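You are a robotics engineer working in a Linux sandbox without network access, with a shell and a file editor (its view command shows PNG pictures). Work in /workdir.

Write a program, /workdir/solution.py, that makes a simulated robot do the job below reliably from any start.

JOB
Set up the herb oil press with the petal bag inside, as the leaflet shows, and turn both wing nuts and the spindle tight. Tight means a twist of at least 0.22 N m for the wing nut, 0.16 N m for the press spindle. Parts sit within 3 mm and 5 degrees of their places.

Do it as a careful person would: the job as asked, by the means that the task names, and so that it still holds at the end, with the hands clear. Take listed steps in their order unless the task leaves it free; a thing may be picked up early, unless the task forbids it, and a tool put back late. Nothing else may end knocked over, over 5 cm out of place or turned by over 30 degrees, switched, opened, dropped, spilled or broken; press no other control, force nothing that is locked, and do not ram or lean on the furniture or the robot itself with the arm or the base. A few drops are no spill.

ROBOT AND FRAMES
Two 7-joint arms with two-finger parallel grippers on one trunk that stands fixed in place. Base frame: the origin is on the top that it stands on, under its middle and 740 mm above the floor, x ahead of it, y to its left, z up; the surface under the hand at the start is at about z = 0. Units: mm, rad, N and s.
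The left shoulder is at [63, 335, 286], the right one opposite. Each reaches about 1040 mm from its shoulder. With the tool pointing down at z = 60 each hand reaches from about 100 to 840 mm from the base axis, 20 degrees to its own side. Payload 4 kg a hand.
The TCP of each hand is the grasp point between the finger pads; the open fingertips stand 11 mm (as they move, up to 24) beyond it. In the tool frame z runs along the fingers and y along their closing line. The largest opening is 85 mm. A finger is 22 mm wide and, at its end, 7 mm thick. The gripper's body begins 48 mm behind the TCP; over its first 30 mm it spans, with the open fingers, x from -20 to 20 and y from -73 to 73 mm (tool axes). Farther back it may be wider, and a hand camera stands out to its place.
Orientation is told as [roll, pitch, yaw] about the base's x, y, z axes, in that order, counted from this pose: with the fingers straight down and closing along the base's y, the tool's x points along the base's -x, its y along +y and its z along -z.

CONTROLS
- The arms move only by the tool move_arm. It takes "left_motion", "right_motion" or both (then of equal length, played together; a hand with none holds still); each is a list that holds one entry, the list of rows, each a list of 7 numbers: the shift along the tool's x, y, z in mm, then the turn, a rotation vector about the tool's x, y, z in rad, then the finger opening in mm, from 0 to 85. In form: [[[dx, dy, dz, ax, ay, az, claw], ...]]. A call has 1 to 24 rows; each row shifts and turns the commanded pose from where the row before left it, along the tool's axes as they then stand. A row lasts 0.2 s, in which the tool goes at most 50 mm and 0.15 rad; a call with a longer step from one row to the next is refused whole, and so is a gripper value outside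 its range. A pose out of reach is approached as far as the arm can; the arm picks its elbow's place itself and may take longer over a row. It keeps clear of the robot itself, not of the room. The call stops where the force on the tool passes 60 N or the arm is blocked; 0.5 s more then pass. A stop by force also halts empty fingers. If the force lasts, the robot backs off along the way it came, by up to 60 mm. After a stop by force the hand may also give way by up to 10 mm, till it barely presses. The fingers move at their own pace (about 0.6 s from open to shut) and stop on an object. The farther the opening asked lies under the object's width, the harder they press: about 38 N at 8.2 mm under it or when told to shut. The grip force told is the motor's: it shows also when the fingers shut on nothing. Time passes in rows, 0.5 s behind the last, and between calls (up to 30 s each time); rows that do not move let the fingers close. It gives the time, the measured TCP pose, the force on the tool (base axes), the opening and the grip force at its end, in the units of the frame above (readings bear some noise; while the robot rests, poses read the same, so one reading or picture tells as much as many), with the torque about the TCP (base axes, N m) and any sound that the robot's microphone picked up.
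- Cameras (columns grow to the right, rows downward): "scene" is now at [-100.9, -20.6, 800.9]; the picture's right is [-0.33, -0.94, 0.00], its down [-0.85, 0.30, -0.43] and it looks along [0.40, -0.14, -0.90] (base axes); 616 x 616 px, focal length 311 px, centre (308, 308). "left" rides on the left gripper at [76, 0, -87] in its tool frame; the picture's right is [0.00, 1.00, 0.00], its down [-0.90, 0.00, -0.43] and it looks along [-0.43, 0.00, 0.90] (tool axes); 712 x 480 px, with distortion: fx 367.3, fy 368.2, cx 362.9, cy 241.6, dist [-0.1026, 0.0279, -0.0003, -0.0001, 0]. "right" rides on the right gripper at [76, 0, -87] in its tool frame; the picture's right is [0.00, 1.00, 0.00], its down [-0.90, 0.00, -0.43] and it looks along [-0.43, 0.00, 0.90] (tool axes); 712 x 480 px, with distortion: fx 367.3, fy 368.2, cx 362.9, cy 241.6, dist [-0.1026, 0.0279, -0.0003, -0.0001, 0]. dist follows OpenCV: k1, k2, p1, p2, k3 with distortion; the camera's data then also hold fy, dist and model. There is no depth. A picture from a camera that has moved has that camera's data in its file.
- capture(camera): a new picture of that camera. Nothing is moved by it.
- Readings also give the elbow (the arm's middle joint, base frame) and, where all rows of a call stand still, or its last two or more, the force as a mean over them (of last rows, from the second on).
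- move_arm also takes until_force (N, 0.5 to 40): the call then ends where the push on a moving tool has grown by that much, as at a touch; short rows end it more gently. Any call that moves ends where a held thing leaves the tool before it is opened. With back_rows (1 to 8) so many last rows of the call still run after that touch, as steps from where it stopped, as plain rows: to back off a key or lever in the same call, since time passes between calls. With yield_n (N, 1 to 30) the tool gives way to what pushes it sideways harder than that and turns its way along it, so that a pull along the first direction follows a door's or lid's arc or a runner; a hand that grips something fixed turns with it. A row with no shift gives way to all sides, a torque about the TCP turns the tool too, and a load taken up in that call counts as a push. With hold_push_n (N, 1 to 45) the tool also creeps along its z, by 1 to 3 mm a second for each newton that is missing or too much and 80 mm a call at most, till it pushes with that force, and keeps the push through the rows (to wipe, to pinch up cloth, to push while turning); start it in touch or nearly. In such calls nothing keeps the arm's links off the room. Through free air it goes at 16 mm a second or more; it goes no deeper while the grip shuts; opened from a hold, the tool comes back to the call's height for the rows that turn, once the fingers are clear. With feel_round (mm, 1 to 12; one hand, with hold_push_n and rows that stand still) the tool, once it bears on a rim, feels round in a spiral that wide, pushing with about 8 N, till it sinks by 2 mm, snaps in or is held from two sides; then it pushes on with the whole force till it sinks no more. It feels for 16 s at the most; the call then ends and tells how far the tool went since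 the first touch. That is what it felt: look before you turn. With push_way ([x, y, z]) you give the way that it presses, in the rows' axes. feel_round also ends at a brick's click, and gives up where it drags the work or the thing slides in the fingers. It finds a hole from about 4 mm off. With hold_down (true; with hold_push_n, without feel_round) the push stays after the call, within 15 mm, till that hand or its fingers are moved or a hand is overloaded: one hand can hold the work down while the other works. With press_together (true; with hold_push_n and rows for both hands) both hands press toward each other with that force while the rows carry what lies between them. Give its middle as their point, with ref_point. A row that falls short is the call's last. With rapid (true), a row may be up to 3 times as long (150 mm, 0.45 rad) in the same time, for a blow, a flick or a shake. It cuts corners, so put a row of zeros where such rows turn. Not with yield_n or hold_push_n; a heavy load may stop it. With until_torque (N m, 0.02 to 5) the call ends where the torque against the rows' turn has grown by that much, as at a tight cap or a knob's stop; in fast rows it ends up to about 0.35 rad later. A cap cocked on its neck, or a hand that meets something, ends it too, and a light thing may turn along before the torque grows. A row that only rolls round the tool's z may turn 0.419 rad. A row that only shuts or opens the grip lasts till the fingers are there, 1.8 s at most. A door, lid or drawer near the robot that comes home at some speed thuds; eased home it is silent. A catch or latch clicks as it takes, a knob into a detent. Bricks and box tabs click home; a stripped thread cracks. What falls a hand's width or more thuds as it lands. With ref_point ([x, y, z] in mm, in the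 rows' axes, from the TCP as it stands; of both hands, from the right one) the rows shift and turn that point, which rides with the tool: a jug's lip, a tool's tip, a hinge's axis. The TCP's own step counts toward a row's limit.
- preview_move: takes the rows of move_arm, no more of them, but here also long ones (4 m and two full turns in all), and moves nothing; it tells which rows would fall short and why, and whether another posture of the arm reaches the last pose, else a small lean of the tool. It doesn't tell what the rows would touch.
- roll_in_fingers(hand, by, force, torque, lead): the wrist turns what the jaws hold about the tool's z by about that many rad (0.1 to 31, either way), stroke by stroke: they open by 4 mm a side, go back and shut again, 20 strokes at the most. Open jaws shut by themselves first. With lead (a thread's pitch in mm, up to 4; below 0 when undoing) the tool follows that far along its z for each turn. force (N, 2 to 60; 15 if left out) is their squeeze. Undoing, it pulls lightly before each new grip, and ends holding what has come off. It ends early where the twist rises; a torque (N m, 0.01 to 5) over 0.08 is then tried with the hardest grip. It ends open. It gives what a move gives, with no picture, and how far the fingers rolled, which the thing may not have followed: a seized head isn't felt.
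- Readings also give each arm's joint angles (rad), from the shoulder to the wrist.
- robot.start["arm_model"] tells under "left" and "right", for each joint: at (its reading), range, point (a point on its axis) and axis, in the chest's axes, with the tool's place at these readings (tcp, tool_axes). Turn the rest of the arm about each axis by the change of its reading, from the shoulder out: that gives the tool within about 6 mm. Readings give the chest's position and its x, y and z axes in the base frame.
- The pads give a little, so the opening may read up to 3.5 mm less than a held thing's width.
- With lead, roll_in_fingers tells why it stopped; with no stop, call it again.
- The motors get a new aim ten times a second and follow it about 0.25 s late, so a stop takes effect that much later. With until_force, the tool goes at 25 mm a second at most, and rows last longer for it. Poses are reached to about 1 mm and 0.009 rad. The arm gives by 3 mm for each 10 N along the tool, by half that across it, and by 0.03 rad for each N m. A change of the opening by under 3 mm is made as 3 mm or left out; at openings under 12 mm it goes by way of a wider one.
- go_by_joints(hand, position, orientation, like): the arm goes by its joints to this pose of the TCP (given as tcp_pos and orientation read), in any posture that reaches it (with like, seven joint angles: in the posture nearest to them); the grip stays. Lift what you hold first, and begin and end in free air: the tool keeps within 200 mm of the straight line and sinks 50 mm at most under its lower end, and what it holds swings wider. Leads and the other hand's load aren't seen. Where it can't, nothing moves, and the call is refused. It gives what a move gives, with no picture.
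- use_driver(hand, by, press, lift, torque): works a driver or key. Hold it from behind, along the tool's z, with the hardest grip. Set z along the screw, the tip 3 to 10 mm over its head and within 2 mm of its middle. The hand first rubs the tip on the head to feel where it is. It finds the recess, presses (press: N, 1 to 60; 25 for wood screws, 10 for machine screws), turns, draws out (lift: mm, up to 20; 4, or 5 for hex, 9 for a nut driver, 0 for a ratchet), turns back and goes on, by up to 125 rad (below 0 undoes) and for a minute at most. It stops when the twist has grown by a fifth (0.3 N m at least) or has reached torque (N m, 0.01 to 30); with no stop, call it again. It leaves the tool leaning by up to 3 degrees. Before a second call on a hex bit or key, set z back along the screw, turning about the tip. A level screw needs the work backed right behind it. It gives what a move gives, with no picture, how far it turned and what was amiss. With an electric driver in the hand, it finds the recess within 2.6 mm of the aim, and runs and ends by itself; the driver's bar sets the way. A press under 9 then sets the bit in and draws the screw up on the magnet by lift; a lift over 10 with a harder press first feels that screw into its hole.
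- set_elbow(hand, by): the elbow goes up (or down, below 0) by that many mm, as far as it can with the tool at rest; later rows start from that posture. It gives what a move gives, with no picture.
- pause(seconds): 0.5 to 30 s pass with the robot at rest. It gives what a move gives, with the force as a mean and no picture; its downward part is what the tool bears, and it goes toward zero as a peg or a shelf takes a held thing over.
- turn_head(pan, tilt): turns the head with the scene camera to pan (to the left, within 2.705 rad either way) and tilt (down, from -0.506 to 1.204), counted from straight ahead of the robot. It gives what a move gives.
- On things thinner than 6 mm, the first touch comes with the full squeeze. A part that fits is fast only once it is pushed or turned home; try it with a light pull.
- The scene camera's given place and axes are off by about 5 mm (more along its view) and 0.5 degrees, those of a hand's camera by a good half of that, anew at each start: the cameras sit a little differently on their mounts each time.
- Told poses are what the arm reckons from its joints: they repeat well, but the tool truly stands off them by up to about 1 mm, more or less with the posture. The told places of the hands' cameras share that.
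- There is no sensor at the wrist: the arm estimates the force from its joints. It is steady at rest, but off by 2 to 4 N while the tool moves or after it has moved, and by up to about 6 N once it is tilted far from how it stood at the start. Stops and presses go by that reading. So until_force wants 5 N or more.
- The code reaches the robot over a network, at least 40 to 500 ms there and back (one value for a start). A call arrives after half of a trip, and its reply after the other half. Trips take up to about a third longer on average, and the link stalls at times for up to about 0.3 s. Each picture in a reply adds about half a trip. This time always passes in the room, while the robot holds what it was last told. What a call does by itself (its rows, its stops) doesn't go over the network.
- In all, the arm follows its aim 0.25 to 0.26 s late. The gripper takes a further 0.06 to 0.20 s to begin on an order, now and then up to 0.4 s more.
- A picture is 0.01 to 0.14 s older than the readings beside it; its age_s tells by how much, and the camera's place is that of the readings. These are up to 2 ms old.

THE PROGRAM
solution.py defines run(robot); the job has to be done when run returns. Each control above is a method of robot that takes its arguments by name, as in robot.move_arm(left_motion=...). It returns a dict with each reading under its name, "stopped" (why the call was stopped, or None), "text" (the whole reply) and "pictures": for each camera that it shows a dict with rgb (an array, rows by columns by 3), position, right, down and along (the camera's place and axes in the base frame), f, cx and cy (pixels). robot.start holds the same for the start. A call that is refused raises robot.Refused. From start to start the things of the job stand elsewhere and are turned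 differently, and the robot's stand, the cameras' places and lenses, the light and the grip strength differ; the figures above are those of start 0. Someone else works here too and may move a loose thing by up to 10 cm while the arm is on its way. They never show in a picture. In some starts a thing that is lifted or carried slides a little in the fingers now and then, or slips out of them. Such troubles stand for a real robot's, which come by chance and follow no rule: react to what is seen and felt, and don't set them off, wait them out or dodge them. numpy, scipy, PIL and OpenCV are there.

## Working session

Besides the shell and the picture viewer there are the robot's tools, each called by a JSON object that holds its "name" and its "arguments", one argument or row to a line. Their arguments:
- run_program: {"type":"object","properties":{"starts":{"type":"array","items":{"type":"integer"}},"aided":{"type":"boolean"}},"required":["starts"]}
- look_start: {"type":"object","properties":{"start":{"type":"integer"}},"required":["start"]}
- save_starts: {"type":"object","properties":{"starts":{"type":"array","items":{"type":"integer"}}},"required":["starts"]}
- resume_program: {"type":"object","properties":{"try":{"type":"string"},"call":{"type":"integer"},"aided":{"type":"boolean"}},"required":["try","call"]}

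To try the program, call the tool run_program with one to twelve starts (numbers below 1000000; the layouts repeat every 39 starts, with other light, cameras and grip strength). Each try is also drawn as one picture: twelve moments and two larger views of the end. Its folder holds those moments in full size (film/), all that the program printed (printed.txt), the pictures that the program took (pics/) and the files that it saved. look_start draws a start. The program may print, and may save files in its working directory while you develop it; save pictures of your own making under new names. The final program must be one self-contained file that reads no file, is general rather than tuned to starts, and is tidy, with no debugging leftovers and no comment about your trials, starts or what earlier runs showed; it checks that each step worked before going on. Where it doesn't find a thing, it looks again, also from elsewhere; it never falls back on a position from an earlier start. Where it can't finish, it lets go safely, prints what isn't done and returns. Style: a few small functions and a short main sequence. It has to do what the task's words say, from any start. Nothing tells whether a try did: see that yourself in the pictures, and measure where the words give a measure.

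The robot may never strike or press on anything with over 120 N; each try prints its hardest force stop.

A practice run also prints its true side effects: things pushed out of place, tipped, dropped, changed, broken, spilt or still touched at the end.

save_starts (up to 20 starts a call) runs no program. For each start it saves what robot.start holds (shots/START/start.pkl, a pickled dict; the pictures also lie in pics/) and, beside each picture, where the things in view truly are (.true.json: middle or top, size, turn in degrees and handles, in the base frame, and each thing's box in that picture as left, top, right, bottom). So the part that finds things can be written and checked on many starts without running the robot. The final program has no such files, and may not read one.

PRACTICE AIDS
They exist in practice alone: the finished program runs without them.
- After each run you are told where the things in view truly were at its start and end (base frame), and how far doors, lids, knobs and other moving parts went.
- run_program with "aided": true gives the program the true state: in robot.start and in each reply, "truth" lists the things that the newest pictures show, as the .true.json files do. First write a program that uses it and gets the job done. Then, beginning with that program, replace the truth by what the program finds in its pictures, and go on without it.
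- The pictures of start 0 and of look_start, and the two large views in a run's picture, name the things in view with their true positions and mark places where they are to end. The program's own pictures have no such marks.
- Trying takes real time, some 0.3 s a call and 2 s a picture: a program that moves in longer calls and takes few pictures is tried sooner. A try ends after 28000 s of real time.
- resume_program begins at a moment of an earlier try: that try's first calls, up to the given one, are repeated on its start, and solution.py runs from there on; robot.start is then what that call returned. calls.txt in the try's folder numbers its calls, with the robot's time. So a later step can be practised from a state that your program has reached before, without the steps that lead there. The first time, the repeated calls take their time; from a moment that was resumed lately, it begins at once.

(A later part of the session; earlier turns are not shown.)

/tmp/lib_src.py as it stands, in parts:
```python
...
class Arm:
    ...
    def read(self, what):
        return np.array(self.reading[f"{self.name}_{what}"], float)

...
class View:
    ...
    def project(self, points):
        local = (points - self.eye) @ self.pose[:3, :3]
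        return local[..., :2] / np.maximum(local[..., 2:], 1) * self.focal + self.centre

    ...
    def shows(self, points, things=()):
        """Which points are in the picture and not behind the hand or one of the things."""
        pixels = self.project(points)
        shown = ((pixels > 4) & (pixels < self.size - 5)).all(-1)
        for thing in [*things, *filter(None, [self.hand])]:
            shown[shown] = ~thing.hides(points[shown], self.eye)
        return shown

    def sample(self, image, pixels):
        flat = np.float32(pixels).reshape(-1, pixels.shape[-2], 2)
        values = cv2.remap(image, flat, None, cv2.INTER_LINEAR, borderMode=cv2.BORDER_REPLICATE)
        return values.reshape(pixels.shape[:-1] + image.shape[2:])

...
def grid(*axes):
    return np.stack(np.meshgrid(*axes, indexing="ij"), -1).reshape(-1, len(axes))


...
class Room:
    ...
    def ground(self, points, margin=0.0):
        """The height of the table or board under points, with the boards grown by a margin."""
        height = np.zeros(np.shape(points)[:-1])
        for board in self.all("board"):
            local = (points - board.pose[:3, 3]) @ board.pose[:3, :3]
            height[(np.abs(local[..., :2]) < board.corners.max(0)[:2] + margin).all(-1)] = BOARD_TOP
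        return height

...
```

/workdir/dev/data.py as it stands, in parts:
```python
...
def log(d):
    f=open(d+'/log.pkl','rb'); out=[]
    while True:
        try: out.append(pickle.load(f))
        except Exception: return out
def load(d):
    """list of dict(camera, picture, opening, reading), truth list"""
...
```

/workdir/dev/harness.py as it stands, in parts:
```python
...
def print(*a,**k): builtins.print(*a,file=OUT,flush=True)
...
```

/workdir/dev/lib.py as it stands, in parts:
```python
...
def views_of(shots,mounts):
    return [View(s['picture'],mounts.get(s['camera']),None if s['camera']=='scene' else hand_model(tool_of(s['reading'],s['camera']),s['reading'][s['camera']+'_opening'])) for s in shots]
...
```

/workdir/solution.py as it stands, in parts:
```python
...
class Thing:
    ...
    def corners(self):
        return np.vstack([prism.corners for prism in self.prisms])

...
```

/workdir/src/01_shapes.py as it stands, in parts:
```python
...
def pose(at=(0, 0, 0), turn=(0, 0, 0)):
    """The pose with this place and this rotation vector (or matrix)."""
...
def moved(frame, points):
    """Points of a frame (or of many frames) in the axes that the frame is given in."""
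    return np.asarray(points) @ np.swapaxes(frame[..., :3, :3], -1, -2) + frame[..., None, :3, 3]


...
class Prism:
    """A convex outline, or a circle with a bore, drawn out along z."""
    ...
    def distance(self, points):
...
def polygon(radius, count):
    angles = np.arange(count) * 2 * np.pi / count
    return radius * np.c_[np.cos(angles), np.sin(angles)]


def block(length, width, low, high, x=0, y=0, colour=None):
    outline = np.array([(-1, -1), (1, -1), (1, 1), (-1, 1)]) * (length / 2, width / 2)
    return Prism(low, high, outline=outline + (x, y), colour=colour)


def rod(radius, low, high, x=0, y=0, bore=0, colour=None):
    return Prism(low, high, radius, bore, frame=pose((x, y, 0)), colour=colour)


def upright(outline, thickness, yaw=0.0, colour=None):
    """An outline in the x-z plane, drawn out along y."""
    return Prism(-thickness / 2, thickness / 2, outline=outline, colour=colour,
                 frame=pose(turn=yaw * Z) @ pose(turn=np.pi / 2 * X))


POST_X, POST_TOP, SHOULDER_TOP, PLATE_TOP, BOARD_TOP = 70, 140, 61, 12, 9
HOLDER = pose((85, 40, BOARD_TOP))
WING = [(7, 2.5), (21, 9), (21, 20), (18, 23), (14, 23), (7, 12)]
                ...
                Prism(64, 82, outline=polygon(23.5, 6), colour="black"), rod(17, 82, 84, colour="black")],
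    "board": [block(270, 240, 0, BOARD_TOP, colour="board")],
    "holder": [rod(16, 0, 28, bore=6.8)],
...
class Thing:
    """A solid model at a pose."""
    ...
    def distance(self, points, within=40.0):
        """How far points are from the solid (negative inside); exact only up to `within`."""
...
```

```bash
cd /workdir && for f in dev/harness.py dev/data.py dev/lib.py dev/survey1.py dev/exp1.py dev/exp3.py dev/mont.py dev/crop.py pr.sh; do echo "#### $f"; cat $f; done; echo; echo "### t3"; cat /tmp/t3.py; echo "### t4"; cat /tmp/t4.py
```

```text
#### dev/harness.py
"""dev only: wraps the robot, logs calls and truth"""
import time,pickle,numpy as np,builtins
OUT=open("log.txt","a")
def print(*a,**k): builtins.print(*a,file=OUT,flush=True)
class Log:
    def __init__(s,robot):
        s.r=robot; s.start=robot.start; s.Refused=robot.Refused; s.n=0; s.t0=time.time(); s.truth=robot.start.get('truth'); s.f=open('log.pkl','wb'); s.last=robot.start
        pickle.dump(('start',{},{k:v for k,v in robot.start.items() if k!='pictures'}),s.f)
    def __getattr__(s,name):
        def f(**k):
            s.n+=1; t=time.time()
            try: r=getattr(s.r,name)(**k)
            except s.Refused as e: print(f'  #{s.n} {name} REFUSED {e}'); raise
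            if r.get('truth'): s.truth=r['truth']
            pickle.dump((name,k,{a:(b if a!='pictures' else {c:{x:y for x,y in p.items() if x!='rgb'} for c,p in b.items()}) for a,b in r.items()}),s.f); s.f.flush()
            h=k.get('hand') or ('left' if 'left_motion' in k else 'right')
            if 'time_s' in r:
                s.last=r; rows=k.get(h+'_motion'); opt={a:(np.round(b,2).tolist() if not isinstance(b,str) else b) for a,b in k.items() if 'motion' not in a and a!='hand'}
                extra={a:b for a,b in r.items() if not a.startswith(('left','right','chest','head','time','text','truth','pictures','stopped'))}
                print(f"  #{s.n} t{r['time_s']} {h[0]} {name if name!='move_arm' else len(rows[0])} {opt or ''} p{r[h+'_tcp_pos']} o{r[h+'_orientation']} F{r[h+'_force']} Tz{r[h+'_torque'][2]} op{rows[0][-1][6] if rows else ''}/{r[h+'_opening']} g{r[h+'_grasp_force']} q{np.round(r[h+'_joint angles'],1).tolist()} {r['stopped'] or ''} {extra or ''} [{time.time()-t:.1f}|{time.time()-s.t0:.0f}]".replace(', ',','),flush=True)
            else: print(f"  #{s.n} {name} {k.get('camera','')} {r['text'][:200] if name!='capture' else ''} [{time.time()-t:.1f}]",flush=True)
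            return r
        return f
    def true(s,word):
        return [(t['centre'],t['yaw'],t['tilt']) for t in s.truth or [] if word in t['name']]
#### dev/data.py
"""dev: loads a run's pictures and truth"""
import glob,json,pickle,cv2,numpy as np
KIND={'press base':'base','drip dish':'dish','perforated cylinder':'cylinder','petal bag':'bag','wooden piston':'piston','crossbar':'crossbar','spacer sleeve':'sleeve','wing nut':'nut','press spindle':'spindle','press leaflet':'leaflet','screw board':'sboard','dish board':'dboard'}
def log(d):
    f=open(d+'/log.pkl','rb'); out=[]
    while True:
        try: out.append(pickle.load(f))
        except Exception: return out
def load(d):
    """list of dict(camera, picture, opening, reading), truth list"""
    L=log(d); files=[f for f in sorted(glob.glob(d+'/pics/*.png')) if '/000_' not in f]; shots=[]; truth={}; last=L[0][2]
    for name,k,r in L:
        for t in r.get('truth') or []:
            if t['name'] in KIND: truth[(t['name'],tuple(t['centre']))]=dict(t,kind=KIND[t['name']])
        if 'time_s' in r and name!='capture': last=r
        if name=='capture':
            p=dict(r['pictures'][k['camera']]); f=files[len(shots)]; p['rgb']=cv2.imread(f)[...,::-1].copy()
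            shots.append(dict(camera=k['camera'],picture=p,reading=last,file=f,truth=r.get('truth')))
    return shots,list(truth.values())
def surveys(): return [d for d in sorted(glob.glob('/workdir/runs/01[89]_*')+glob.glob('/workdir/runs/020_*')) if len(glob.glob(d+'/pics/*.png'))>=18]
#### dev/lib.py
"""dev: the program's sources as a module, plus drawing"""
import glob,sys,time
sys.path.insert(0,'/workdir/dev')
exec(compile(''.join(open(f).read() for f in sorted(glob.glob('/workdir/src/0*.py'))),'/tmp/lib_src.py','exec'))
open('/tmp/lib_src.py','w').write(''.join(open(f).read() for f in sorted(glob.glob('/workdir/src/0*.py'))))
from data import load,surveys,log
np.set_printoptions(precision=2,suppress=True,linewidth=200); cv2.setNumThreads(1)
def tool_of(r,h): return pose(r[h+'_tcp_pos'],Rotation.from_euler('xyz',r[h+'_orientation']).as_matrix())@DOWN
def views_of(shots,mounts):
    return [View(s['picture'],mounts.get(s['camera']),None if s['camera']=='scene' else hand_model(tool_of(s['reading'],s['camera']),s['reading'][s['camera']+'_opening'])) for s in shots]
def draw(view,things,focus=None,size=300,others=(),label='',half=None):
    if focus is None: s=1; c=view.size/2; W,H=view.size
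    else:
        c=view.project(focus.middle); h=half or np.linalg.norm(view.slopes(focus.middle),2)*focus.radius*1.15; s=size/2/h; W=H=size
    M=np.array([[s,0,W/2-s*c[0]],[0,s,H/2-s*c[1]]]); im=cv2.warpAffine(view.rgb[...,::-1].copy(),M,(int(W),int(H)),flags=cv2.INTER_CUBIC)
    im=(255*(np.clip(im,0,255)/255.)**.75).astype('u1')
    for t in things:
        P,n,w=seen_edges(t,t.pose[None],view,[o for o in others if o is not t])
        for p in view.project(P[w>0])@M[:,:2].T+M[:,2]: cv2.circle(im,(int(p[0]*4),int(p[1]*4)),3,(255,0,255),-1,cv2.LINE_AA,2)
    cv2.putText(im,label,(2,12),0,.42,(0,0,0),3);cv2.putText(im,label,(2,12),0,.42,(0,255,255),1)
    return im
def sheet(ims,cols,out='/workdir/v/a.png'):
    ims=list(ims); H=max(i.shape[0] for i in ims);W=max(i.shape[1] for i in ims)
    ims=[cv2.copyMakeBorder(i,0,H-i.shape[0],0,W-i.shape[1],0) for i in ims]
    while len(ims)%cols: ims.append(ims[0]*0)
    cv2.imwrite(out,np.vstack([np.hstack(ims[i:i+cols]) for i in range(0,len(ims),cols)]))
#### dev/survey1.py
import sys; sys.path.insert(0,'/workdir/dev')
from harness import Log,print
import pickle,json,os,time
def park(arm):
    arm.move(line(arm.tool,raised(arm.tool,40))); arm.move(line(arm.tool,pose((380,np.clip(arm.tool[1,3],-450,450),390),arm.tool[:3,:3])))
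    goal=pose((320,arm.side*380,400),np.pi*Z)@DOWN
    j=arm.joints(goal); s=arm.side
    like=[-s*j[0],j[1],0,j[2],s*j[3],j[4],s*j[5]]
    arm.call('go_by_joints',hand=arm.name,position=goal[:3,3].tolist(),orientation=Rotation.from_matrix((goal@inverse(DOWN))[:3,:3]).as_euler('xyz').tolist(),like=[float(v) for v in like])
    return goal
def run(robot):
    np.set_printoptions(precision=2,suppress=True,linewidth=200)
    n=int(os.getcwd().split('start')[-1])%39
    tr={t['name']:t for c in ('scene','left','right') for t in json.load(open(f'/workdir/shots/{n}/pics/000_{c}.true.json'))['things']}
    robot=Log(robot); arms=[Arm(robot,h) for h in ('left','right')]
    bx,by,_=tr['press base']['centre']; room=Room(right=by-600,left=by+700,back=bx+400)
    room.things+=[Thing('base',pose((bx,by,0),np.radians(tr['press base']['yaw'])*Z)),Thing('leaflet',pose((*tr['press leaflet']['centre'][:2],0)))]
    homes=[park(a) for a in arms]
    robot.turn_head(pan=0,tilt=1.1); robot.capture(camera='scene')
    for arm,home in zip(arms,homes):
        c=np.array([bx+85,by+arm.side*280,0]); az=np.arctan2(*(c-arm.shoulder)[1::-1])
        views=[pose(c+313*Z,(az+np.pi+a)*Z)@DOWN@pose(60*X) for a in (-2.1,0,2.1)]
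        c=np.array([bx,by,0]); az=np.arctan2(*(c-arm.shoulder)[1::-1])
        views+=[pose(c+200*Z,(az+np.pi+a)*Z)@DOWN for a in (2.25,.75,-.75,-2.25)]
        for v in views:
            print(arm.reaches(v),arm.joints(v))
            arm.follow(room.way(arm,v)); robot.capture(camera=arm.name)
        if arm.name=='left': arm.follow(room.way(arm,home))
#### dev/exp1.py
import sys; sys.path.insert(0,'/workdir/dev')
from harness import Log
def park(arm):
    arm.straight(raised(arm.tool,max(1,420-arm.tool[2,3])))
    goal=pose((330,arm.side*400,400),np.pi/2*Z*arm.side*-1)@DOWN if False else pose((330,arm.side*400,400),np.pi*Z)@DOWN
    j=arm.joints(goal); s=arm.side
    like=[-s*j[0],j[1],0,j[2],s*j[3],j[4],s*j[5]]
    arm.call('go_by_joints',hand=arm.name,position=goal[:3,3].tolist(),orientation=Rotation.from_matrix((goal@inverse(DOWN))[:3,:3]).as_euler('xyz').tolist(),like=[float(v) for v in like])
    return goal
def room35(robot):
    room=Room(right=-698,left=502)
    add=lambda k,p,yaw=0,turn=None: room.things.append(Thing(k,pose(p,np.radians(yaw)*Z if turn is None else turn)))
    add('base',(238,-98,0),90); add('dish',(211.6,147.3,9)); add('cylinder',(219.7,247.3,9)); add('bag',(381,135,9))
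    add('piston',(418-6.7,226,29-22),turn=0.297*Y); add('crossbar',(273,-458,17)); add('sleeve',(287,-415.6,9)); add('sleeve',(351,-265,9))
    add('nut',(188,-378,9)); add('nut',(273,-378,9)); add('spindle',(358,-338,9)); add('board',(273,-378,0)); add('board',(271,188,0),1)
    add('pegs',(273,-378,0)); add('holder',(358,-338,9)); add('leaflet',(525,-98,0),-1); add('column',(60,330,0)); add('column',(60,-330,0)); add('column',(0,0,0))
    return room
def spins(p,n=24): return np.array([p@pose(turn=a*Z) for a in np.arange(n)*2*np.pi/n])
def plan(room,arms,thing,places,direct=True,rise=40):
    t=time.time(); opts=pick_options(room,arms,thing,direct); best=(np.inf,None,None)
    for c,load in opts[:60]:
        if c>best[0]: break
        p,c2=best_place(room,load,places,np.zeros(len(places)),rise)
        if c+c2<best[0]: best=(c+c2,load,p)
    print('plan',thing.kind,len(opts),round(best[0],1),best[1] and (best[1].arm.name,best[1].hold.width,best[1].opening,np.round(best[1].grasp[:3,2:].T,2).tolist()),round(time.time()-t,1)); return best[1:]
def pick(room,load):
    arm=load.arm; tool=load.thing.pose@load.grasp; arm.opening=load.opening
    arm.follow(room.way(arm,backed(tool,45))); arm.settle(tool)
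    w=arm.grip(load.hold.width-load.hold.squeeze)
    err=inverse(tool)@arm.tool; print('pick err',err[:3,3])
    if load.thing.kind!='dish': load.grasp=load.grasp@pose(err[:3,3]*(1,0,1))
    arm.straight(raised(arm.tool,45),15)
def release(load,extra=10):
    arm=load.arm; load.thing.pose=arm.tool@inverse(load.grasp); arm.grip(load.hold.width+extra); arm.straight(backed(arm.tool,45),15)
def lower(room,load,place,entry):
    arm=load.arm; tool=place@load.grasp
    arm.follow(room.way(arm,raised(tool,entry+25),load)); arm.settle(raised(tool,entry+4),inverse(load.grasp)[:3,3])
    st=arm.move(line(arm.tool,raised(tool,-3),3 if entry<60 else 5),until_force=6)
    print('lowered',load.thing.kind,(arm.tool@inverse(load.grasp))[:3,3]-place[:3,3],st)
    if arm.tool[2,3]-tool[2,3]>3 and load.thing.kind not in ('dish','nut','spindle'):
        arm.move([arm.tool]*2,hold_push_n=8,feel_round=3,push_way=(arm.tool[:3,:3].T@-Z).tolist())
        print('felt',(arm.tool@inverse(load.grasp))[:3,3]-place[:3,3])
        st=arm.move(line(arm.tool,raised(tool,-3),3),until_force=6)
import time
def run(robot):
    np.set_printoptions(precision=2,suppress=True,linewidth=200)
    robot=Log(robot); room=room35(robot); arms=[Arm(robot,h) for h in ('left','right')]
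    homes=[park(a) for a in arms]; base=room.all('base')[0].pose
    def do(kind,i,places,entry,arms,direct=True,keep=False):
        th=room.all(kind)[i]; load,p=plan(room,arms,th,places,direct); pick(room,load); print(robot.true(kind)); lower(room,load,p,entry)
        if keep: return load
        release(load); print(robot.true(kind)); robot.capture(camera=load.arm.name)
    do('dish',0,spins(base@pose(12*Z)),5,arms[:1])
    do('cylinder',0,spins(base@pose(16*Z)),23,arms[:1])
    do('bag',0,spins(base@pose(65*Z)),16,arms[:1]); room.all('bag')[0].pose=base@pose(21*Z)
    do('piston',0,spins(base@pose(57*Z)),22,arms[:1])
    arms[0].follow(room.way(arms[0],homes[0]))
    do('sleeve',0,spins(base@pose((70,0,62))),80,arms[1:])
    do('sleeve',1,spins(base@pose((-70,0,62))),80,arms[1:])
    do('crossbar',0,spins(base@pose((0,0,112)),2),30,arms[1:])
    do('nut',0,spins(pose((370,-470,9))),2,arms[1:],False)
    do('nut',0,spins(base@pose((70,0,126))),16,arms[1:],True,True)
#### dev/exp3.py
import sys; sys.path.insert(0,'/workdir/dev')
from harness import Log
def park(arm):
    arm.straight(raised(arm.tool,max(1,420-arm.tool[2,3])))
    goal=pose((330,arm.side*400,400),np.pi/2*Z*arm.side*-1)@DOWN if False else pose((330,arm.side*400,400),np.pi*Z)@DOWN
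    j=arm.joints(goal); s=arm.side
    like=[-s*j[0],j[1],0,j[2],s*j[3],j[4],s*j[5]]
    arm.call('go_by_joints',hand=arm.name,position=goal[:3,3].tolist(),orientation=Rotation.from_matrix((goal@inverse(DOWN))[:3,:3]).as_euler('xyz').tolist(),like=[float(v) for v in like])
    return goal
def room35(robot):
    room=Room(right=-698,left=502)
    add=lambda k,p,yaw=0,turn=None: room.things.append(Thing(k,pose(p,np.radians(yaw)*Z if turn is None else turn)))
    add('base',(238,-98,0),90); add('dish',(211.6,147.3,9)); add('cylinder',(219.7,247.3,9)); add('bag',(381,135,9))
    add('piston',(418-6.7,226,29-22),turn=0.297*Y); add('crossbar',(273,-458,17)); add('sleeve',(287,-415.6,9)); add('sleeve',(351,-265,9))
    add('nut',(188,-378,9)); add('nut',(273,-378,9)); add('spindle',(358,-338,9)); add('board',(273,-378,0)); add('board',(271,188,0),1)
    add('pegs',(273,-378,0)); add('holder',(358,-338,9)); add('leaflet',(525,-98,0),-1); add('column',(60,330,0)); add('column',(60,-330,0)); add('column',(0,0,0))
    return room
def spins(p,n=24): return np.array([p@pose(turn=a*Z) for a in np.arange(n)*2*np.pi/n])
def plan(room,arms,thing,places,direct=True,rise=40):
    t=time.time(); opts=pick_options(room,arms,thing,direct); best=(np.inf,None,None)
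    for c,load in opts[:60]:
        if c>best[0]: break
        p,c2=best_place(room,load,places,np.zeros(len(places)),rise)
        if c+c2<best[0]: best=(c+c2,load,p)
    print('plan',thing.kind,len(opts),round(best[0],1),best[1] and (best[1].arm.name,best[1].hold.width,best[1].opening,np.round(best[1].grasp[:3,2:].T,2).tolist()),round(time.time()-t,1)); return best[1:]
def pick(room,load):
    arm=load.arm; tool=load.thing.pose@load.grasp; arm.opening=load.opening
    arm.follow(room.way(arm,backed(tool,45))); arm.settle(tool)
    w=arm.grip(load.hold.width-load.hold.squeeze)
    err=inverse(tool)@arm.tool; print('pick err',err[:3,3])
    if load.thing.kind!='dish': load.grasp=load.grasp@pose(err[:3,3]*(1,0,1))
    arm.straight(raised(arm.tool,45),15)
def release(load,extra=10):
    arm=load.arm; load.thing.pose=arm.tool@inverse(load.grasp); arm.grip(load.hold.width+extra); arm.straight(backed(arm.tool,45),15)
def lower(room,load,place,entry):
    arm=load.arm; tool=place@load.grasp
    arm.follow(room.way(arm,raised(tool,entry+25),load)); arm.settle(raised(tool,entry+4),inverse(load.grasp)[:3,3])
    st=arm.move(line(arm.tool,raised(tool,-3),3 if entry<60 else 5),until_force=6)
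    print('lowered',load.thing.kind,(arm.tool@inverse(load.grasp))[:3,3]-place[:3,3],st)
    if arm.tool[2,3]-tool[2,3]>3 and load.thing.kind not in ('dish','nut','spindle'):
        arm.move([arm.tool]*2,hold_push_n=8,feel_round=3,push_way=(arm.tool[:3,:3].T@-Z).tolist())
        print('felt',(arm.tool@inverse(load.grasp))[:3,3]-place[:3,3])
        st=arm.move(line(arm.tool,raised(tool,-3),3),until_force=6)
import time
import pickle
def run(robot):
    np.set_printoptions(precision=2,suppress=True,linewidth=200)
    s0=pickle.load(open('/workdir/shots/35/start.pkl','rb')); robot=Log(robot); robot.start={**s0,**robot.start}
    room=room35(robot); base=room.all('base')[0].pose; arm=Arm(robot,'right'); arm.opening=0; arms=[None,arm]
    for k,i,p in [('dish',0,(0,0,12)),('cylinder',0,(0,0,16)),('bag',0,(0,0,22)),('piston',0,(0,0,58)),('sleeve',0,(70,0,61)),('sleeve',1,(-70,0,61)),('crossbar',0,(0,0,111)),('nut',0,(70,0,125))]: room.all(k)[i].pose=base@pose(p)
    def do(kind,i,places,entry,arms,direct=True,keep=False):
        th=room.all(kind)[i]; load,p=plan(room,arms,th,places,direct); pick(room,load); print(robot.true(kind)); lower(room,load,p,entry)
        if keep: return load
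        release(load); print(robot.true(kind))
    def rolls(angle,op,step=0.41):
        n=int(np.ceil(abs(angle)/step)); return [[0,0,0,0,0,angle/n,op]]*n
    def screw(first):
        arm.call('move_arm',right_motion=[[[0,0,1.0,0,0,0,8]]+rolls(first,8)]); print(robot.true('nut'))
        arm.call('move_arm',right_motion=[[[0,0,0,0,0,0,48],[0,0,0,0,0,0,48]]+rolls(-np.pi+0.5,48)+[[0,0,0,0,0,0,21]]])
        for i in range(16):
            st=arm.call('move_arm',right_motion=[rolls(np.pi,21)],until_torque=0.33); print(robot.true('nut'),robot.true('base'))
            if st: break
            arm.call('move_arm',right_motion=[rolls(-np.pi,48)+[[0,0,0,0,0,0,21]]])
        for i in range(10):
            arm.call('move_arm',right_motion=[rolls(0.08,21)]); print(robot.true('nut'),robot.true('base'),arm.read('torque'))
            if abs(arm.read('torque')[2])>0.5: break
        robot.pause(seconds=1)
        arm.call('move_arm',right_motion=[rolls(-0.5,34)]); arm.opening=34; arm.straight(raised(arm.tool,50)); print(robot.true('nut'))
    screw(1.3)
    do('nut',1,spins(pose((370,-470,9))),2,arms[1:],False)
    do('nut',1,spins(base@pose((-70,0,126))),16,arms[1:],True,True)
    screw(1.3); room.all('nut')[1].pose=base@pose((-70,0,125))
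    robot.capture(camera='right')
    do('spindle',0,spins(base@pose((0,0,110))),15,arms[1:],True,True)
    robot.capture(camera='right')
    for i in range(8):
        st=arm.call('roll_in_fingers',hand='right',by=12.5,force=10,torque=0.25,lead=1.75); print(robot.true('spindle'),robot.true('base'),robot.true('piston'))
        print(arm.reading['text'][arm.reading['text'].index('head pan'):])
        if st: break
    robot.capture(camera='right')
    arm.opening=60; arm.straight(raised(arm.tool,60)); robot.capture(camera='right')
#### dev/mont.py
import sys,cv2,numpy as np
# usage: mont.py out cols scale [rot] files...
out,cols,sc=sys.argv[1],int(sys.argv[2]),float(sys.argv[3]); fs=sys.argv[4:]
rot=fs[0]=='rot'
if rot: fs=fs[1:]
ims=[]
for f in fs:
    im=cv2.imread(f)
    if rot: im=im[::-1,::-1].copy()
    im=cv2.resize(im,None,fx=sc,fy=sc,interpolation=cv2.INTER_CUBIC if sc>1 else cv2.INTER_AREA)
    cv2.putText(im,f.split('/')[-1][:-4],(4,14),0,0.5,(0,0,255),1); ims.append(im)
H=max(i.shape[0] for i in ims);W=max(i.shape[1] for i in ims)
ims=[cv2.copyMakeBorder(i,0,H-i.shape[0],0,W-i.shape[1],0) for i in ims]
while len(ims)%cols: ims.append(ims[0]*0)
cv2.imwrite(out,np.vstack([np.hstack(ims[i:i+cols]) for i in range(0,len(ims),cols)]))
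#### dev/crop.py
import cv2,sys,numpy as np
# crop.py out zoom size file x y ...
out,z,s=sys.argv[1],int(sys.argv[2]),int(sys.argv[3]); a=sys.argv[4:]; ims=[]
for f,x,y in zip(a[::3],a[1::3],a[2::3]):
    im=cv2.getRectSubPix(cv2.imread(f),(s,s),(float(x),float(y))); ims.append((255*(cv2.resize(im,None,fx=z,fy=z,interpolation=cv2.INTER_CUBIC)/255)**.7).astype('u1'))
cv2.imwrite(out,np.hstack(ims))
#### pr.sh
#!/bin/bash
# pr.sh run [width]
cat runs/$1*/log.txt | sed 's/stopped in row \([0-9]*\).*force on the tool changed.*as far along as the tool got/STOP\1/' | cut -c1-${2:-260}

### t3
import sys,pickle; sys.path.insert(0,'/workdir/dev')
from lib import *
out={}; rng=np.random.default_rng(0)
for d in surveys():
    shots,tr=load(d); T={t['kind']:t for t in tr}; M=dict(left=pose(),right=pose()); V=views_of(shots,M)
    B=pose(np.array(T['base']['centre'])*(1,1,0),np.radians(T['base']['yaw'])*Z); o=d[-7:]; t0=time.time()
    for h,vs in (('left',V[4:8]),('right',V[11:15])):
        base=Thing('base',B@pose((8,-10,0),.04*Z)); ok=calibrate(vs,base); o+=f' {"" if ok else "FAIL"} {M[h][2,3]:.1f} {(base.pose-B)[:2,3]}'
    print(o,round(time.time()-t0,1),end=' '); things=[]; t0=time.time()
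    for t in tr:
        k=t['kind']
        if k in ('base','leaflet','sboard','dboard'): continue
        vs=V[1:4] if k in ('dish','cylinder','bag','piston') else V[8:11]; c=np.array(t['centre'],float)
        th,s=search(k,c+rng.uniform(-5,5,3),vs,(),15 if k!='spindle' else 36)
        e=np.linalg.norm(th.middle-c); tl=np.degrees(lean(th.pose))-min(t['tilt'],180-t['tilt']); things.append((k,th.pose,s,e,tl))
        print(f"{k[:3]}{s:.2f}"+(f"!{e:.0f}/{tl:.0f}" if e>2.5 or abs(tl)>4 else ''),end=' ')
    print(round(time.time()-t0,1)); out[d]=(M,base.pose,things)
pickle.dump(out,open('/tmp/fits.pkl','wb'))
### t4
import sys,pickle; sys.path.insert(0,'/workdir/dev')
from lib import *
out=pickle.load(open('/tmp/fits.pkl','rb')); kinds=sys.argv[2:]; ims={k:[] for k in kinds}
for d in [list(out)[int(i)] for i in sys.argv[1].split(',')]:
    shots,tr=load(d); M,B,things=out[d]; V=views_of(shots,M)
    for k in kinds:
        f=[t for t in things if t[0]==k][0]; th=Thing(k,f[1]); vs=V[1:4] if k in ('dish','cylinder','bag','piston') else V[8:11]
        ims[k]+=[draw(v,[th],th,290,label=f'{d[-7:]} {f[2]:.2f}') for v in vs]
sheet([i for k in kinds for i in ims[k]],6)
```

```bash
cd /workdir && ls runs/019_start5 runs/019_start5/pics | head -60; python3 dev/mont.py v/a.png 3 0.8 shots/5/pics/*scene.png shots/22/pics/*scene.png shots/27/pics/*scene.png shots/30/pics/*scene.png shots/36/pics/*scene.png shots/38/pics/*scene.png 2>&1 | tail -3; ls shots/5 shots/5/*
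```

```text
runs/019_start5:
calls.txt
film
film.png
log.pkl
log.txt
pics
printed.txt
solution.py

runs/019_start5/pics:
000_left.json
000_left.png
000_right.json
000_right.png
000_scene.json
000_scene.png
010_scene.json
010_scene.png
012_left.json
012_left.png
015_left.json
015_left.png
018_left.json
018_left.png
020_left.json
020_left.png
023_left.json
023_left.png
025_left.json
025_left.png
028_left.json
028_left.png
034_right.json
034_right.png
036_right.json
036_right.png
039_right.json
039_right.png
041_right.json
041_right.png
044_right.json
044_right.png
046_right.json
046_right.png
049_right.json
049_right.png
shots/5/start.pkl

shots/5:
pics
start.pkl

shots/5/pics:
000_left.json
000_left.png
000_left.true.json
000_right.json
000_right.png
000_right.true.json
000_scene.json
000_scene.png
000_scene.true.json
```

```bash
cd /workdir && python3 dev/mont.py v/a.png 3 0.9 runs/019_start{0,5,16,19}/pics/010_scene.png runs/018_start{27,1}/pics/010_scene.png; ls runs/018_start27/pics | head -12
```

```text
000_left.json
000_left.png
000_right.json
000_right.png
000_scene.json
000_scene.png
008_scene.json
008_scene.png
010_left.json
010_left.png
013_left.json
013_left.png[ WARN:0@0.048] global loadsave.cpp:275 findDecoder imread_('runs/018_start27/pics/010_scene.png'): can't open/read file: check file path/integrity
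Traceback (most recent call last):
  File "/workdir/dev/mont.py", line 10, in <module>
    im=cv2.resize(im,None,fx=sc,fy=sc,interpolation=cv2.INTER_CUBIC if sc>1 else cv2.INTER_AREA)
cv2.error: OpenCV(4.12.0) /io/opencv/modules/imgproc/src/resize.cpp:4208: error: (-215:Assertion failed) !ssize.empty() in function 'resize'
```

View /workdir/v/a.png

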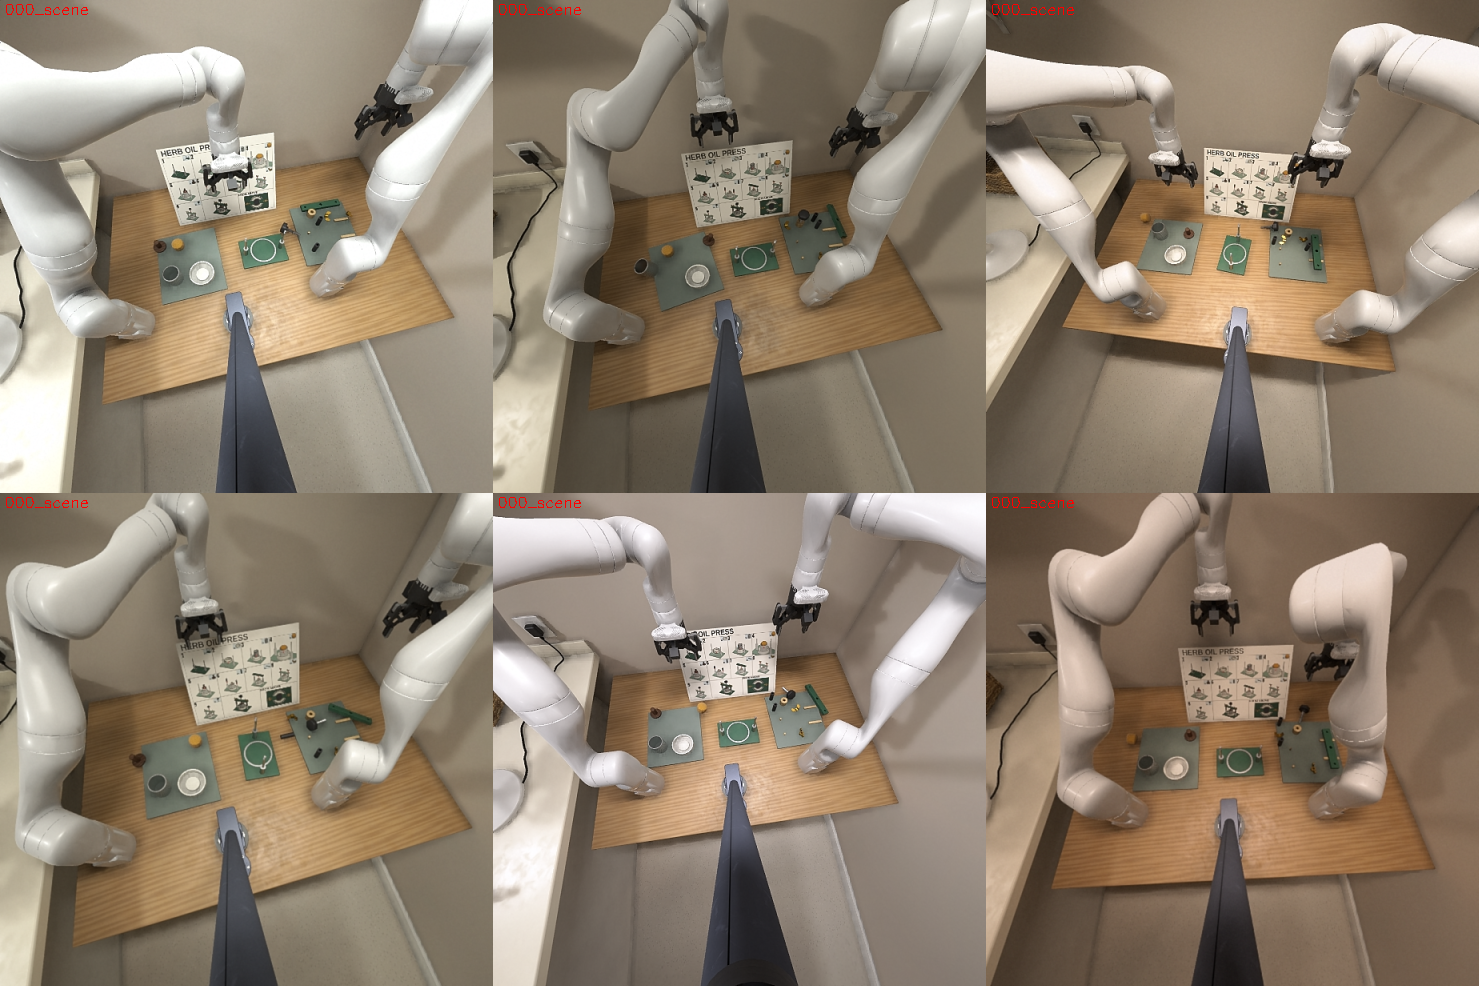

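```bash
cd /workdir && python3 dev/mont.py v/a.png 3 0.85 runs/019_start{0,5,16,19}/pics/0[01][1-9089]_scene.png runs/018_start{27,1}/pics/0[01][1-9089]_scene.png 2>&1; ls runs/019_start{0,5,16,19}/pics/*_scene.png runs/018_start{27,1}/pics/*_scene.png | grep -v 000_ > /tmp/l; python3 dev/mont.py v/a.png 3 0.85 $(cat /tmp/l)
```

```text
(no output)
```

View /workdir/v/a.png

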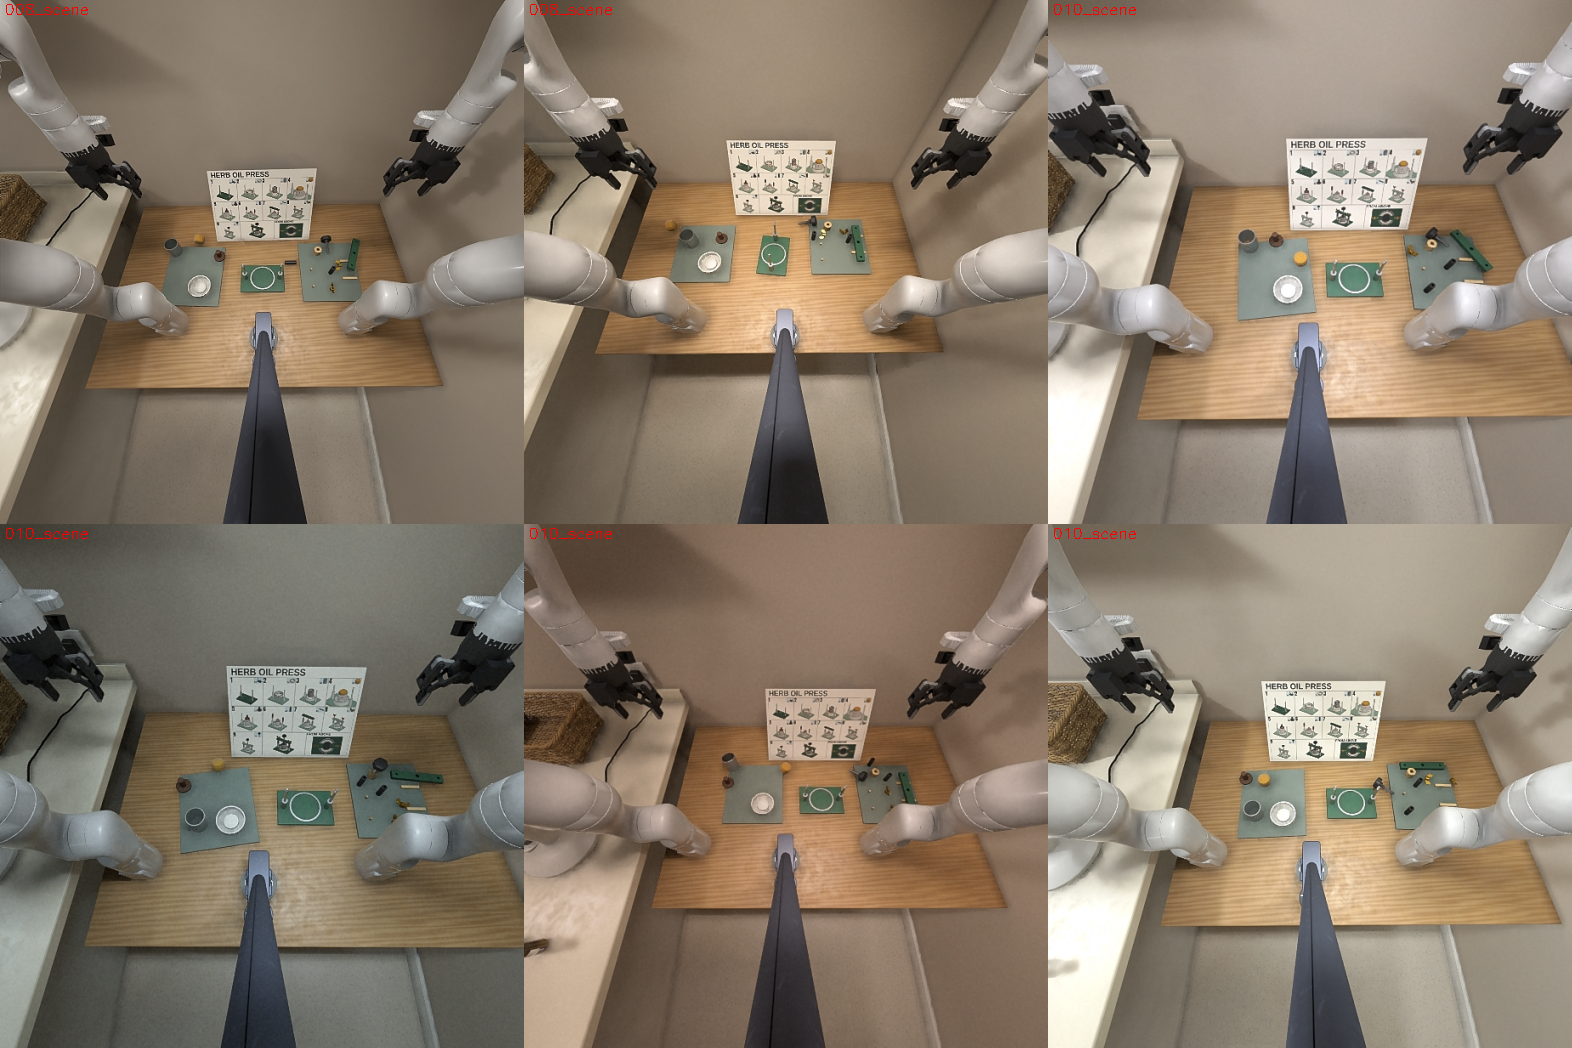

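```bash
cd /workdir && python3 - <<'E'
import re
s=open('src/01_shapes.py').read()
a=s.index('WING = '); b=s.index('    "board": [block')
s=s[:a]+'''WING = [(7, 1.3), (20.6, 9.2), (20.6, 20.6), (17.8, 22.4), (13.6, 22.4), (7, 11.2)]
SHAPES = {
    "base": [block(179.8, 119.6, 0, 10.3, colour="green"), rod(50.7, 10.3, 16, bore=45.9),
             *(rod(radius, low, high, x) for x in (-POST_X, POST_X)
               for radius, low, high in ((9, 10.3, SHOULDER_TOP), (3.95, SHOULDER_TOP, 137), (3, 137, POST_TOP)))],
    "dish": [rod(45, 0, 26, bore=42, colour="white"), rod(42, 0, 3.5, colour="white"), rod(23, 3.5, 10, colour="white")],
    "cylinder": [rod(28.9, 0, 63.8, bore=25.9, colour="steel")],
    "bag": [rod(22, 4.5, 31.5, colour="orange"), rod(18.5, 0.5, 35.5, colour="orange")],
    "piston": [rod(22.5, 0, 2.5), rod(25, 2.5, 10, colour="brown"), rod(10, 10, 46, colour="brown")],
    "sleeve": [rod(8.9, 0, 49.7, bore=4.2, colour="black")],
    "crossbar": [block(171.9, 29.8, 0, 13.9, colour="green"), rod(6.4, 0, 13.9),
                 *(rod(4.6, 0, 13.9, x) for x in (-POST_X, POST_X))],
    "nut": [rod(8.7, 0, 11.6, bore=3.9, colour="brass"), *(upright(WING, 4.6, yaw, "brass") for yaw in (0, np.pi))],
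    "spindle": [rod(5.8, 0, 56), rod(10, 56, 64.3, colour="black"),
                Prism(64.3, 81.7, outline=polygon(23.5, 6), colour="black"), rod(18, 81.7, 83.5, colour="black")],
'''+s[b:]
open('src/01_shapes.py','w').write(s)
E
python3 /tmp/t3.py | cut -c1-220
cat > /tmp/t5.py <<'E'
import sys,pickle; sys.path.insert(0,'/workdir/dev')
from lib import *
out=pickle.load(open('/tmp/fits.pkl','rb')); S={}
def feat(c):
    l=np.log(c+12); return np.stack([l[...,0]-l[...,1],l[...,1]-l[...,2],l.mean(-1)],-1)
for d,(M,B,things) in out.items():
    shots,tr=load(d); V=views_of(shots,M); T={t['kind']:t for t in tr}
    th=[Thing(k,p) for k,p,*_ in things]+[Thing('base',B)]
    boards=[Thing('board',pose(np.array(T[k]['centre'])*(1,1,0),np.radians(T[k]['yaw'])*Z)) for k in ('dboard','sboard')]
    hold=Thing('holder',boards[1].pose@HOLDER); room=Room(things=boards)
    for vi in (0,1,2,3,8,9,10):
        v=V[vi]; P=grid(np.arange(130,430,4.),B[1,3]+np.arange(-540,540,4.),[0.]); P[:,2]=room.ground(P); ok=v.shows(P,th)
        if vi==0: ok&=np.abs(P[:,1])<200
        F=feat(v.sample(v.smooth,v.project(P)[:,None])[:,0]); wood=np.median(F[ok&(room.ground(P,10)==0)],0); tag='S' if vi==0 else 'H'
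        S.setdefault(tag+'ref',[]).append(wood[None])
        S.setdefault(tag+'wood',[]).append(F[ok&(room.ground(P,10)==0)][::7]-wood); S.setdefault(tag+'board',[]).append(F[ok&(room.ground(P,-10)>0)][::7]-wood)
        for t in th+[hold]:
            if vi==0 and t.kind not in ('base',): continue
            if vi and t.kind!='base' and (t.kind in('dish','cylinder','bag','piston'))!=(vi<4): continue
            for p in t.prisms:
                if not p.colour and t.kind!='holder': continue
                Q=np.random.uniform(p.corners.min(0),p.corners.max(0),(300,3)); Q=Q[p.distance(Q)<-1.2]
                Q=moved(t.pose,Q); Q=Q[v.shows(Q,[o for o in th if o is not t])] if len(Q) else Q
                if len(Q): S.setdefault(tag+t.kind,[]).append(feat(v.sample(v.smooth,v.project(Q)[:,None])[:,0])-wood)
for k,v in S.items():
    q=np.percentile(np.vstack(v),(5,25,50,75,95),axis=0); print(f'{k:10}',*[' '.join(f'{x:5.2f}' for x in q[:,i])+' |' for i in range(3)])
E
python3 /tmp/t5.py
```

```text
_start1  -0.6 [0.55 0.46]  2.2 [ 0.64 -0.19] 1.3 dis0.84!3/5 cyl0.73 bag0.55!3/-11 pis0.83 cro0.85 sle0.91 sle0.91 nut0.78 nut0.82 spi0.68!4/-3 3.8
start27  5.8 [-0.06 -0.77]  3.0 [ 0.53 -0.14] 1.1 dis0.83 cyl0.75 bag0.47 pis0.83 cro0.77!2/6 sle0.76 sle0.89 nut0.78 nut0.79 spi0.69!3/-2 3.7
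_start4  6.9 [0.64 0.33]  -10.3 [ 0.7  -0.01] 1.1 dis0.87 cyl0.75 bag0.72 pis0.79 cro0.75 sle0.87 sle0.88 nut0.81 spi0.71 nut0.76 3.7
_start0  -5.3 [-0.47  0.36]  -0.5 [-0.93  1.51] 1.2 dis0.77 cyl0.74 bag0.68!2/8 pis0.81 cro0.77!3/2 sle0.90 sle0.87 nut0.81!3/-1 spi0.64 nut0.76 3.9
start12  -3.9 [0.29 0.25]  -1.0 [ 0.54 -0.11] 1.0 dis0.82!2/6 cyl0.65 bag0.70 pis0.73 cro0.74 sle0.91 sle0.87 nut0.76 nut0.69 spi0.63 3.5
start14  -2.6 [0.42 0.67]  -4.2 [-0.16  0.64] 1.1 dis0.86!3/5 cyl0.74 bag0.62!2/5 pis0.80 cro0.75 sle0.88!3/0 sle0.89 nut0.80 nut0.73 spi0.62 3.7
start16  -2.2 [ 0.06 -0.72]  1.8 [-0.42 -0.56] 1.2 dis0.84!3/1 cyl0.73 bag0.54 pis0.72 cro0.83 sle0.87 sle0.90 nut0.80 nut0.81 spi0.63 3.8
start18  0.4 [-0.41 -0.  ]  -4.5 [ 0.88 -0.2 ] 1.2 dis0.84!3/4 cyl0.69 bag0.64 pis0.79 cro0.78 sle0.85 sle0.88 nut0.74 spi0.66 nut0.78 3.9
start19  -1.8 [ 0.39 -1.01]  -1.2 [ 1.16 -1.56] 1.0 dis0.85!3/4 cyl0.69 bag0.65 pis0.75 cro0.75!3/1 sle0.87!3/1 sle0.82!3/0 nut0.75!3/0 spi0.63!3/3 nut0.76!3/0 3.5
_start2  0.2 [-0.24  0.29]  5.8 [-0.6  1.7] 1.2 dis0.85!4/4 cyl0.74 bag0.51 pis0.78 cro0.78 sle0.84 sle0.82 nut0.80 spi0.67!4/-5 nut0.78 3.8
start21  -3.5 [ 0.29 -0.14]  5.8 [-0.18 -1.74] 1.1 dis0.84!4/0 cyl0.74 bag0.69 pis0.74 cro0.74 sle0.86 sle0.86!3/-6 nut0.71!3/7 spi0.67 nut0.76 3.6
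_start3  -0.1 [0.12 0.97]  -4.1 [ 0.88 -0.32] 1.1 dis0.83!2/7 cyl0.71 bag0.72 pis0.77 cro0.71 sle0.83 sle0.82 nut0.69 nut0.70!2/6 spi0.62 3.5
_start5  -1.7 [ 0.09 -0.06]  -5.9 [ 0.56 -0.3 ] 1.1 dis0.83!2/6 cyl0.73 bag0.70 pis0.71 cro0.83!1/7 sle0.90 sle0.87 nut0.74 nut0.80 spi0.67 3.7
_start6  -3.0 [-1.43  0.33]  -1.8 [-1.2  -0.38] 1.1 dis0.84 cyl0.74 bag0.70 pis0.77 cro0.77 sle0.86 sle0.89 nut0.80 nut0.71 spi0.66!3/-1 3.5
_start9  -3.2 [0.15 0.11]  2.4 [0.52 0.42] 1.1 dis0.85 cyl0.71 bag0.62!1/5 pis0.76 cro0.73!1/6 sle0.87 sle0.88 nut0.76 nut0.80 spi0.66!2/-4 3.6
Sref        0.16  0.19  0.22  0.24  0.28 |  0.28  0.32  0.33  0.36  0.40 |  4.85  4.91  5.00  5.06  5.17 |
Swood      -0.14 -0.02 -0.00  0.01  0.02 | -0.12 -0.05 -0.00  0.02  0.04 | -0.21 -0.06  0.00  0.04  0.11 |
Sboard     -0.28 -0.27 -0.27 -0.25 -0.09 | -0.27 -0.26 -0.25 -0.24 -0.11 | -0.26 -0.14 -0.09 -0.04  0.01 |
Sbase      -0.53 -0.49 -0.43 -0.30 -0.12 | -0.27 -0.19 -0.15 -0.13 -0.06 | -0.47 -0.35 -0.30 -0.19  0.15 |
Href        0.14  0.18  0.21  0.24  0.26 |  0.25  0.29  0.32  0.36  0.40 |  4.71  4.85  4.97  5.05  5.16 |
Hwood      -0.09 -0.02  0.00  0.02  0.05 | -0.13 -0.03 -0.00  0.03  0.07 | -0.40 -0.17 -0.00  0.11  0.28 |
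Hboard     -0.29 -0.28 -0.26 -0.25 -0.08 | -0.28 -0.27 -0.25 -0.23 -0.09 | -0.51 -0.18 -0.05  0.04  0.18 |
Hdish      -0.25 -0.22 -0.20 -0.19 -0.17 | -0.36 -0.32 -0.30 -0.28 -0.25 |  0.14  0.44  0.54  0.61  0.77 |
Hcylinder  -0.29 -0.27 -0.24 -0.20 -0.03 | -0.32 -0.28 -0.25 -0.22 -0.09 | -0.93 -0.74 -0.50 -0.29  0.30 |
Hbag        0.03  0.05  0.07  0.08  0.10 |  0.15  0.34  0.39  0.42  0.46 | -0.59 -0.30 -0.12 -0.02  0.08 |
Hpiston    -0.06 -0.02  0.01  0.06  0.10 | -0.23 -0.19 -0.16 -0.09 -0.02 | -1.34 -1.04 -0.69 -0.43 -0.21 |
Hbase      -0.58 -0.52 -0.47 -0.39 -0.19 | -0.28 -0.17 -0.14 -0.11 -0.06 | -0.61 -0.36 -0.26 -0.13  0.19 |
Hcrossbar  -0.57 -0.54 -0.50 -0.43 -0.34 | -0.21 -0.15 -0.13 -0.10 -0.06 | -0.99 -0.62 -0.47 -0.34 -0.14 |
Hsleeve    -0.25 -0.22 -0.20 -0.17 -0.09 | -0.34 -0.30 -0.26 -0.22 -0.15 | -1.48 -1.21 -0.97 -0.68 -0.32 |
Hnut       -0.20 -0.06  0.02  0.07  0.13 | -0.22  0.29  0.50  0.67  0.82 | -1.00 -0.75 -0.51 -0.12  0.43 |
Hspindle   -0.22 -0.20 -0.18 -0.17 -0.12 | -0.35 -0.32 -0.29 -0.26 -0.21 | -1.32 -1.06 -0.87 -0.65 -0.35 |
Hholder    -0.56 -0.42 -0.27 -0.18 -0.05 | -0.26 -0.21 -0.14 -0.08 -0.01 | -1.03 -0.58 -0.43 -0.26  0.11 |
```

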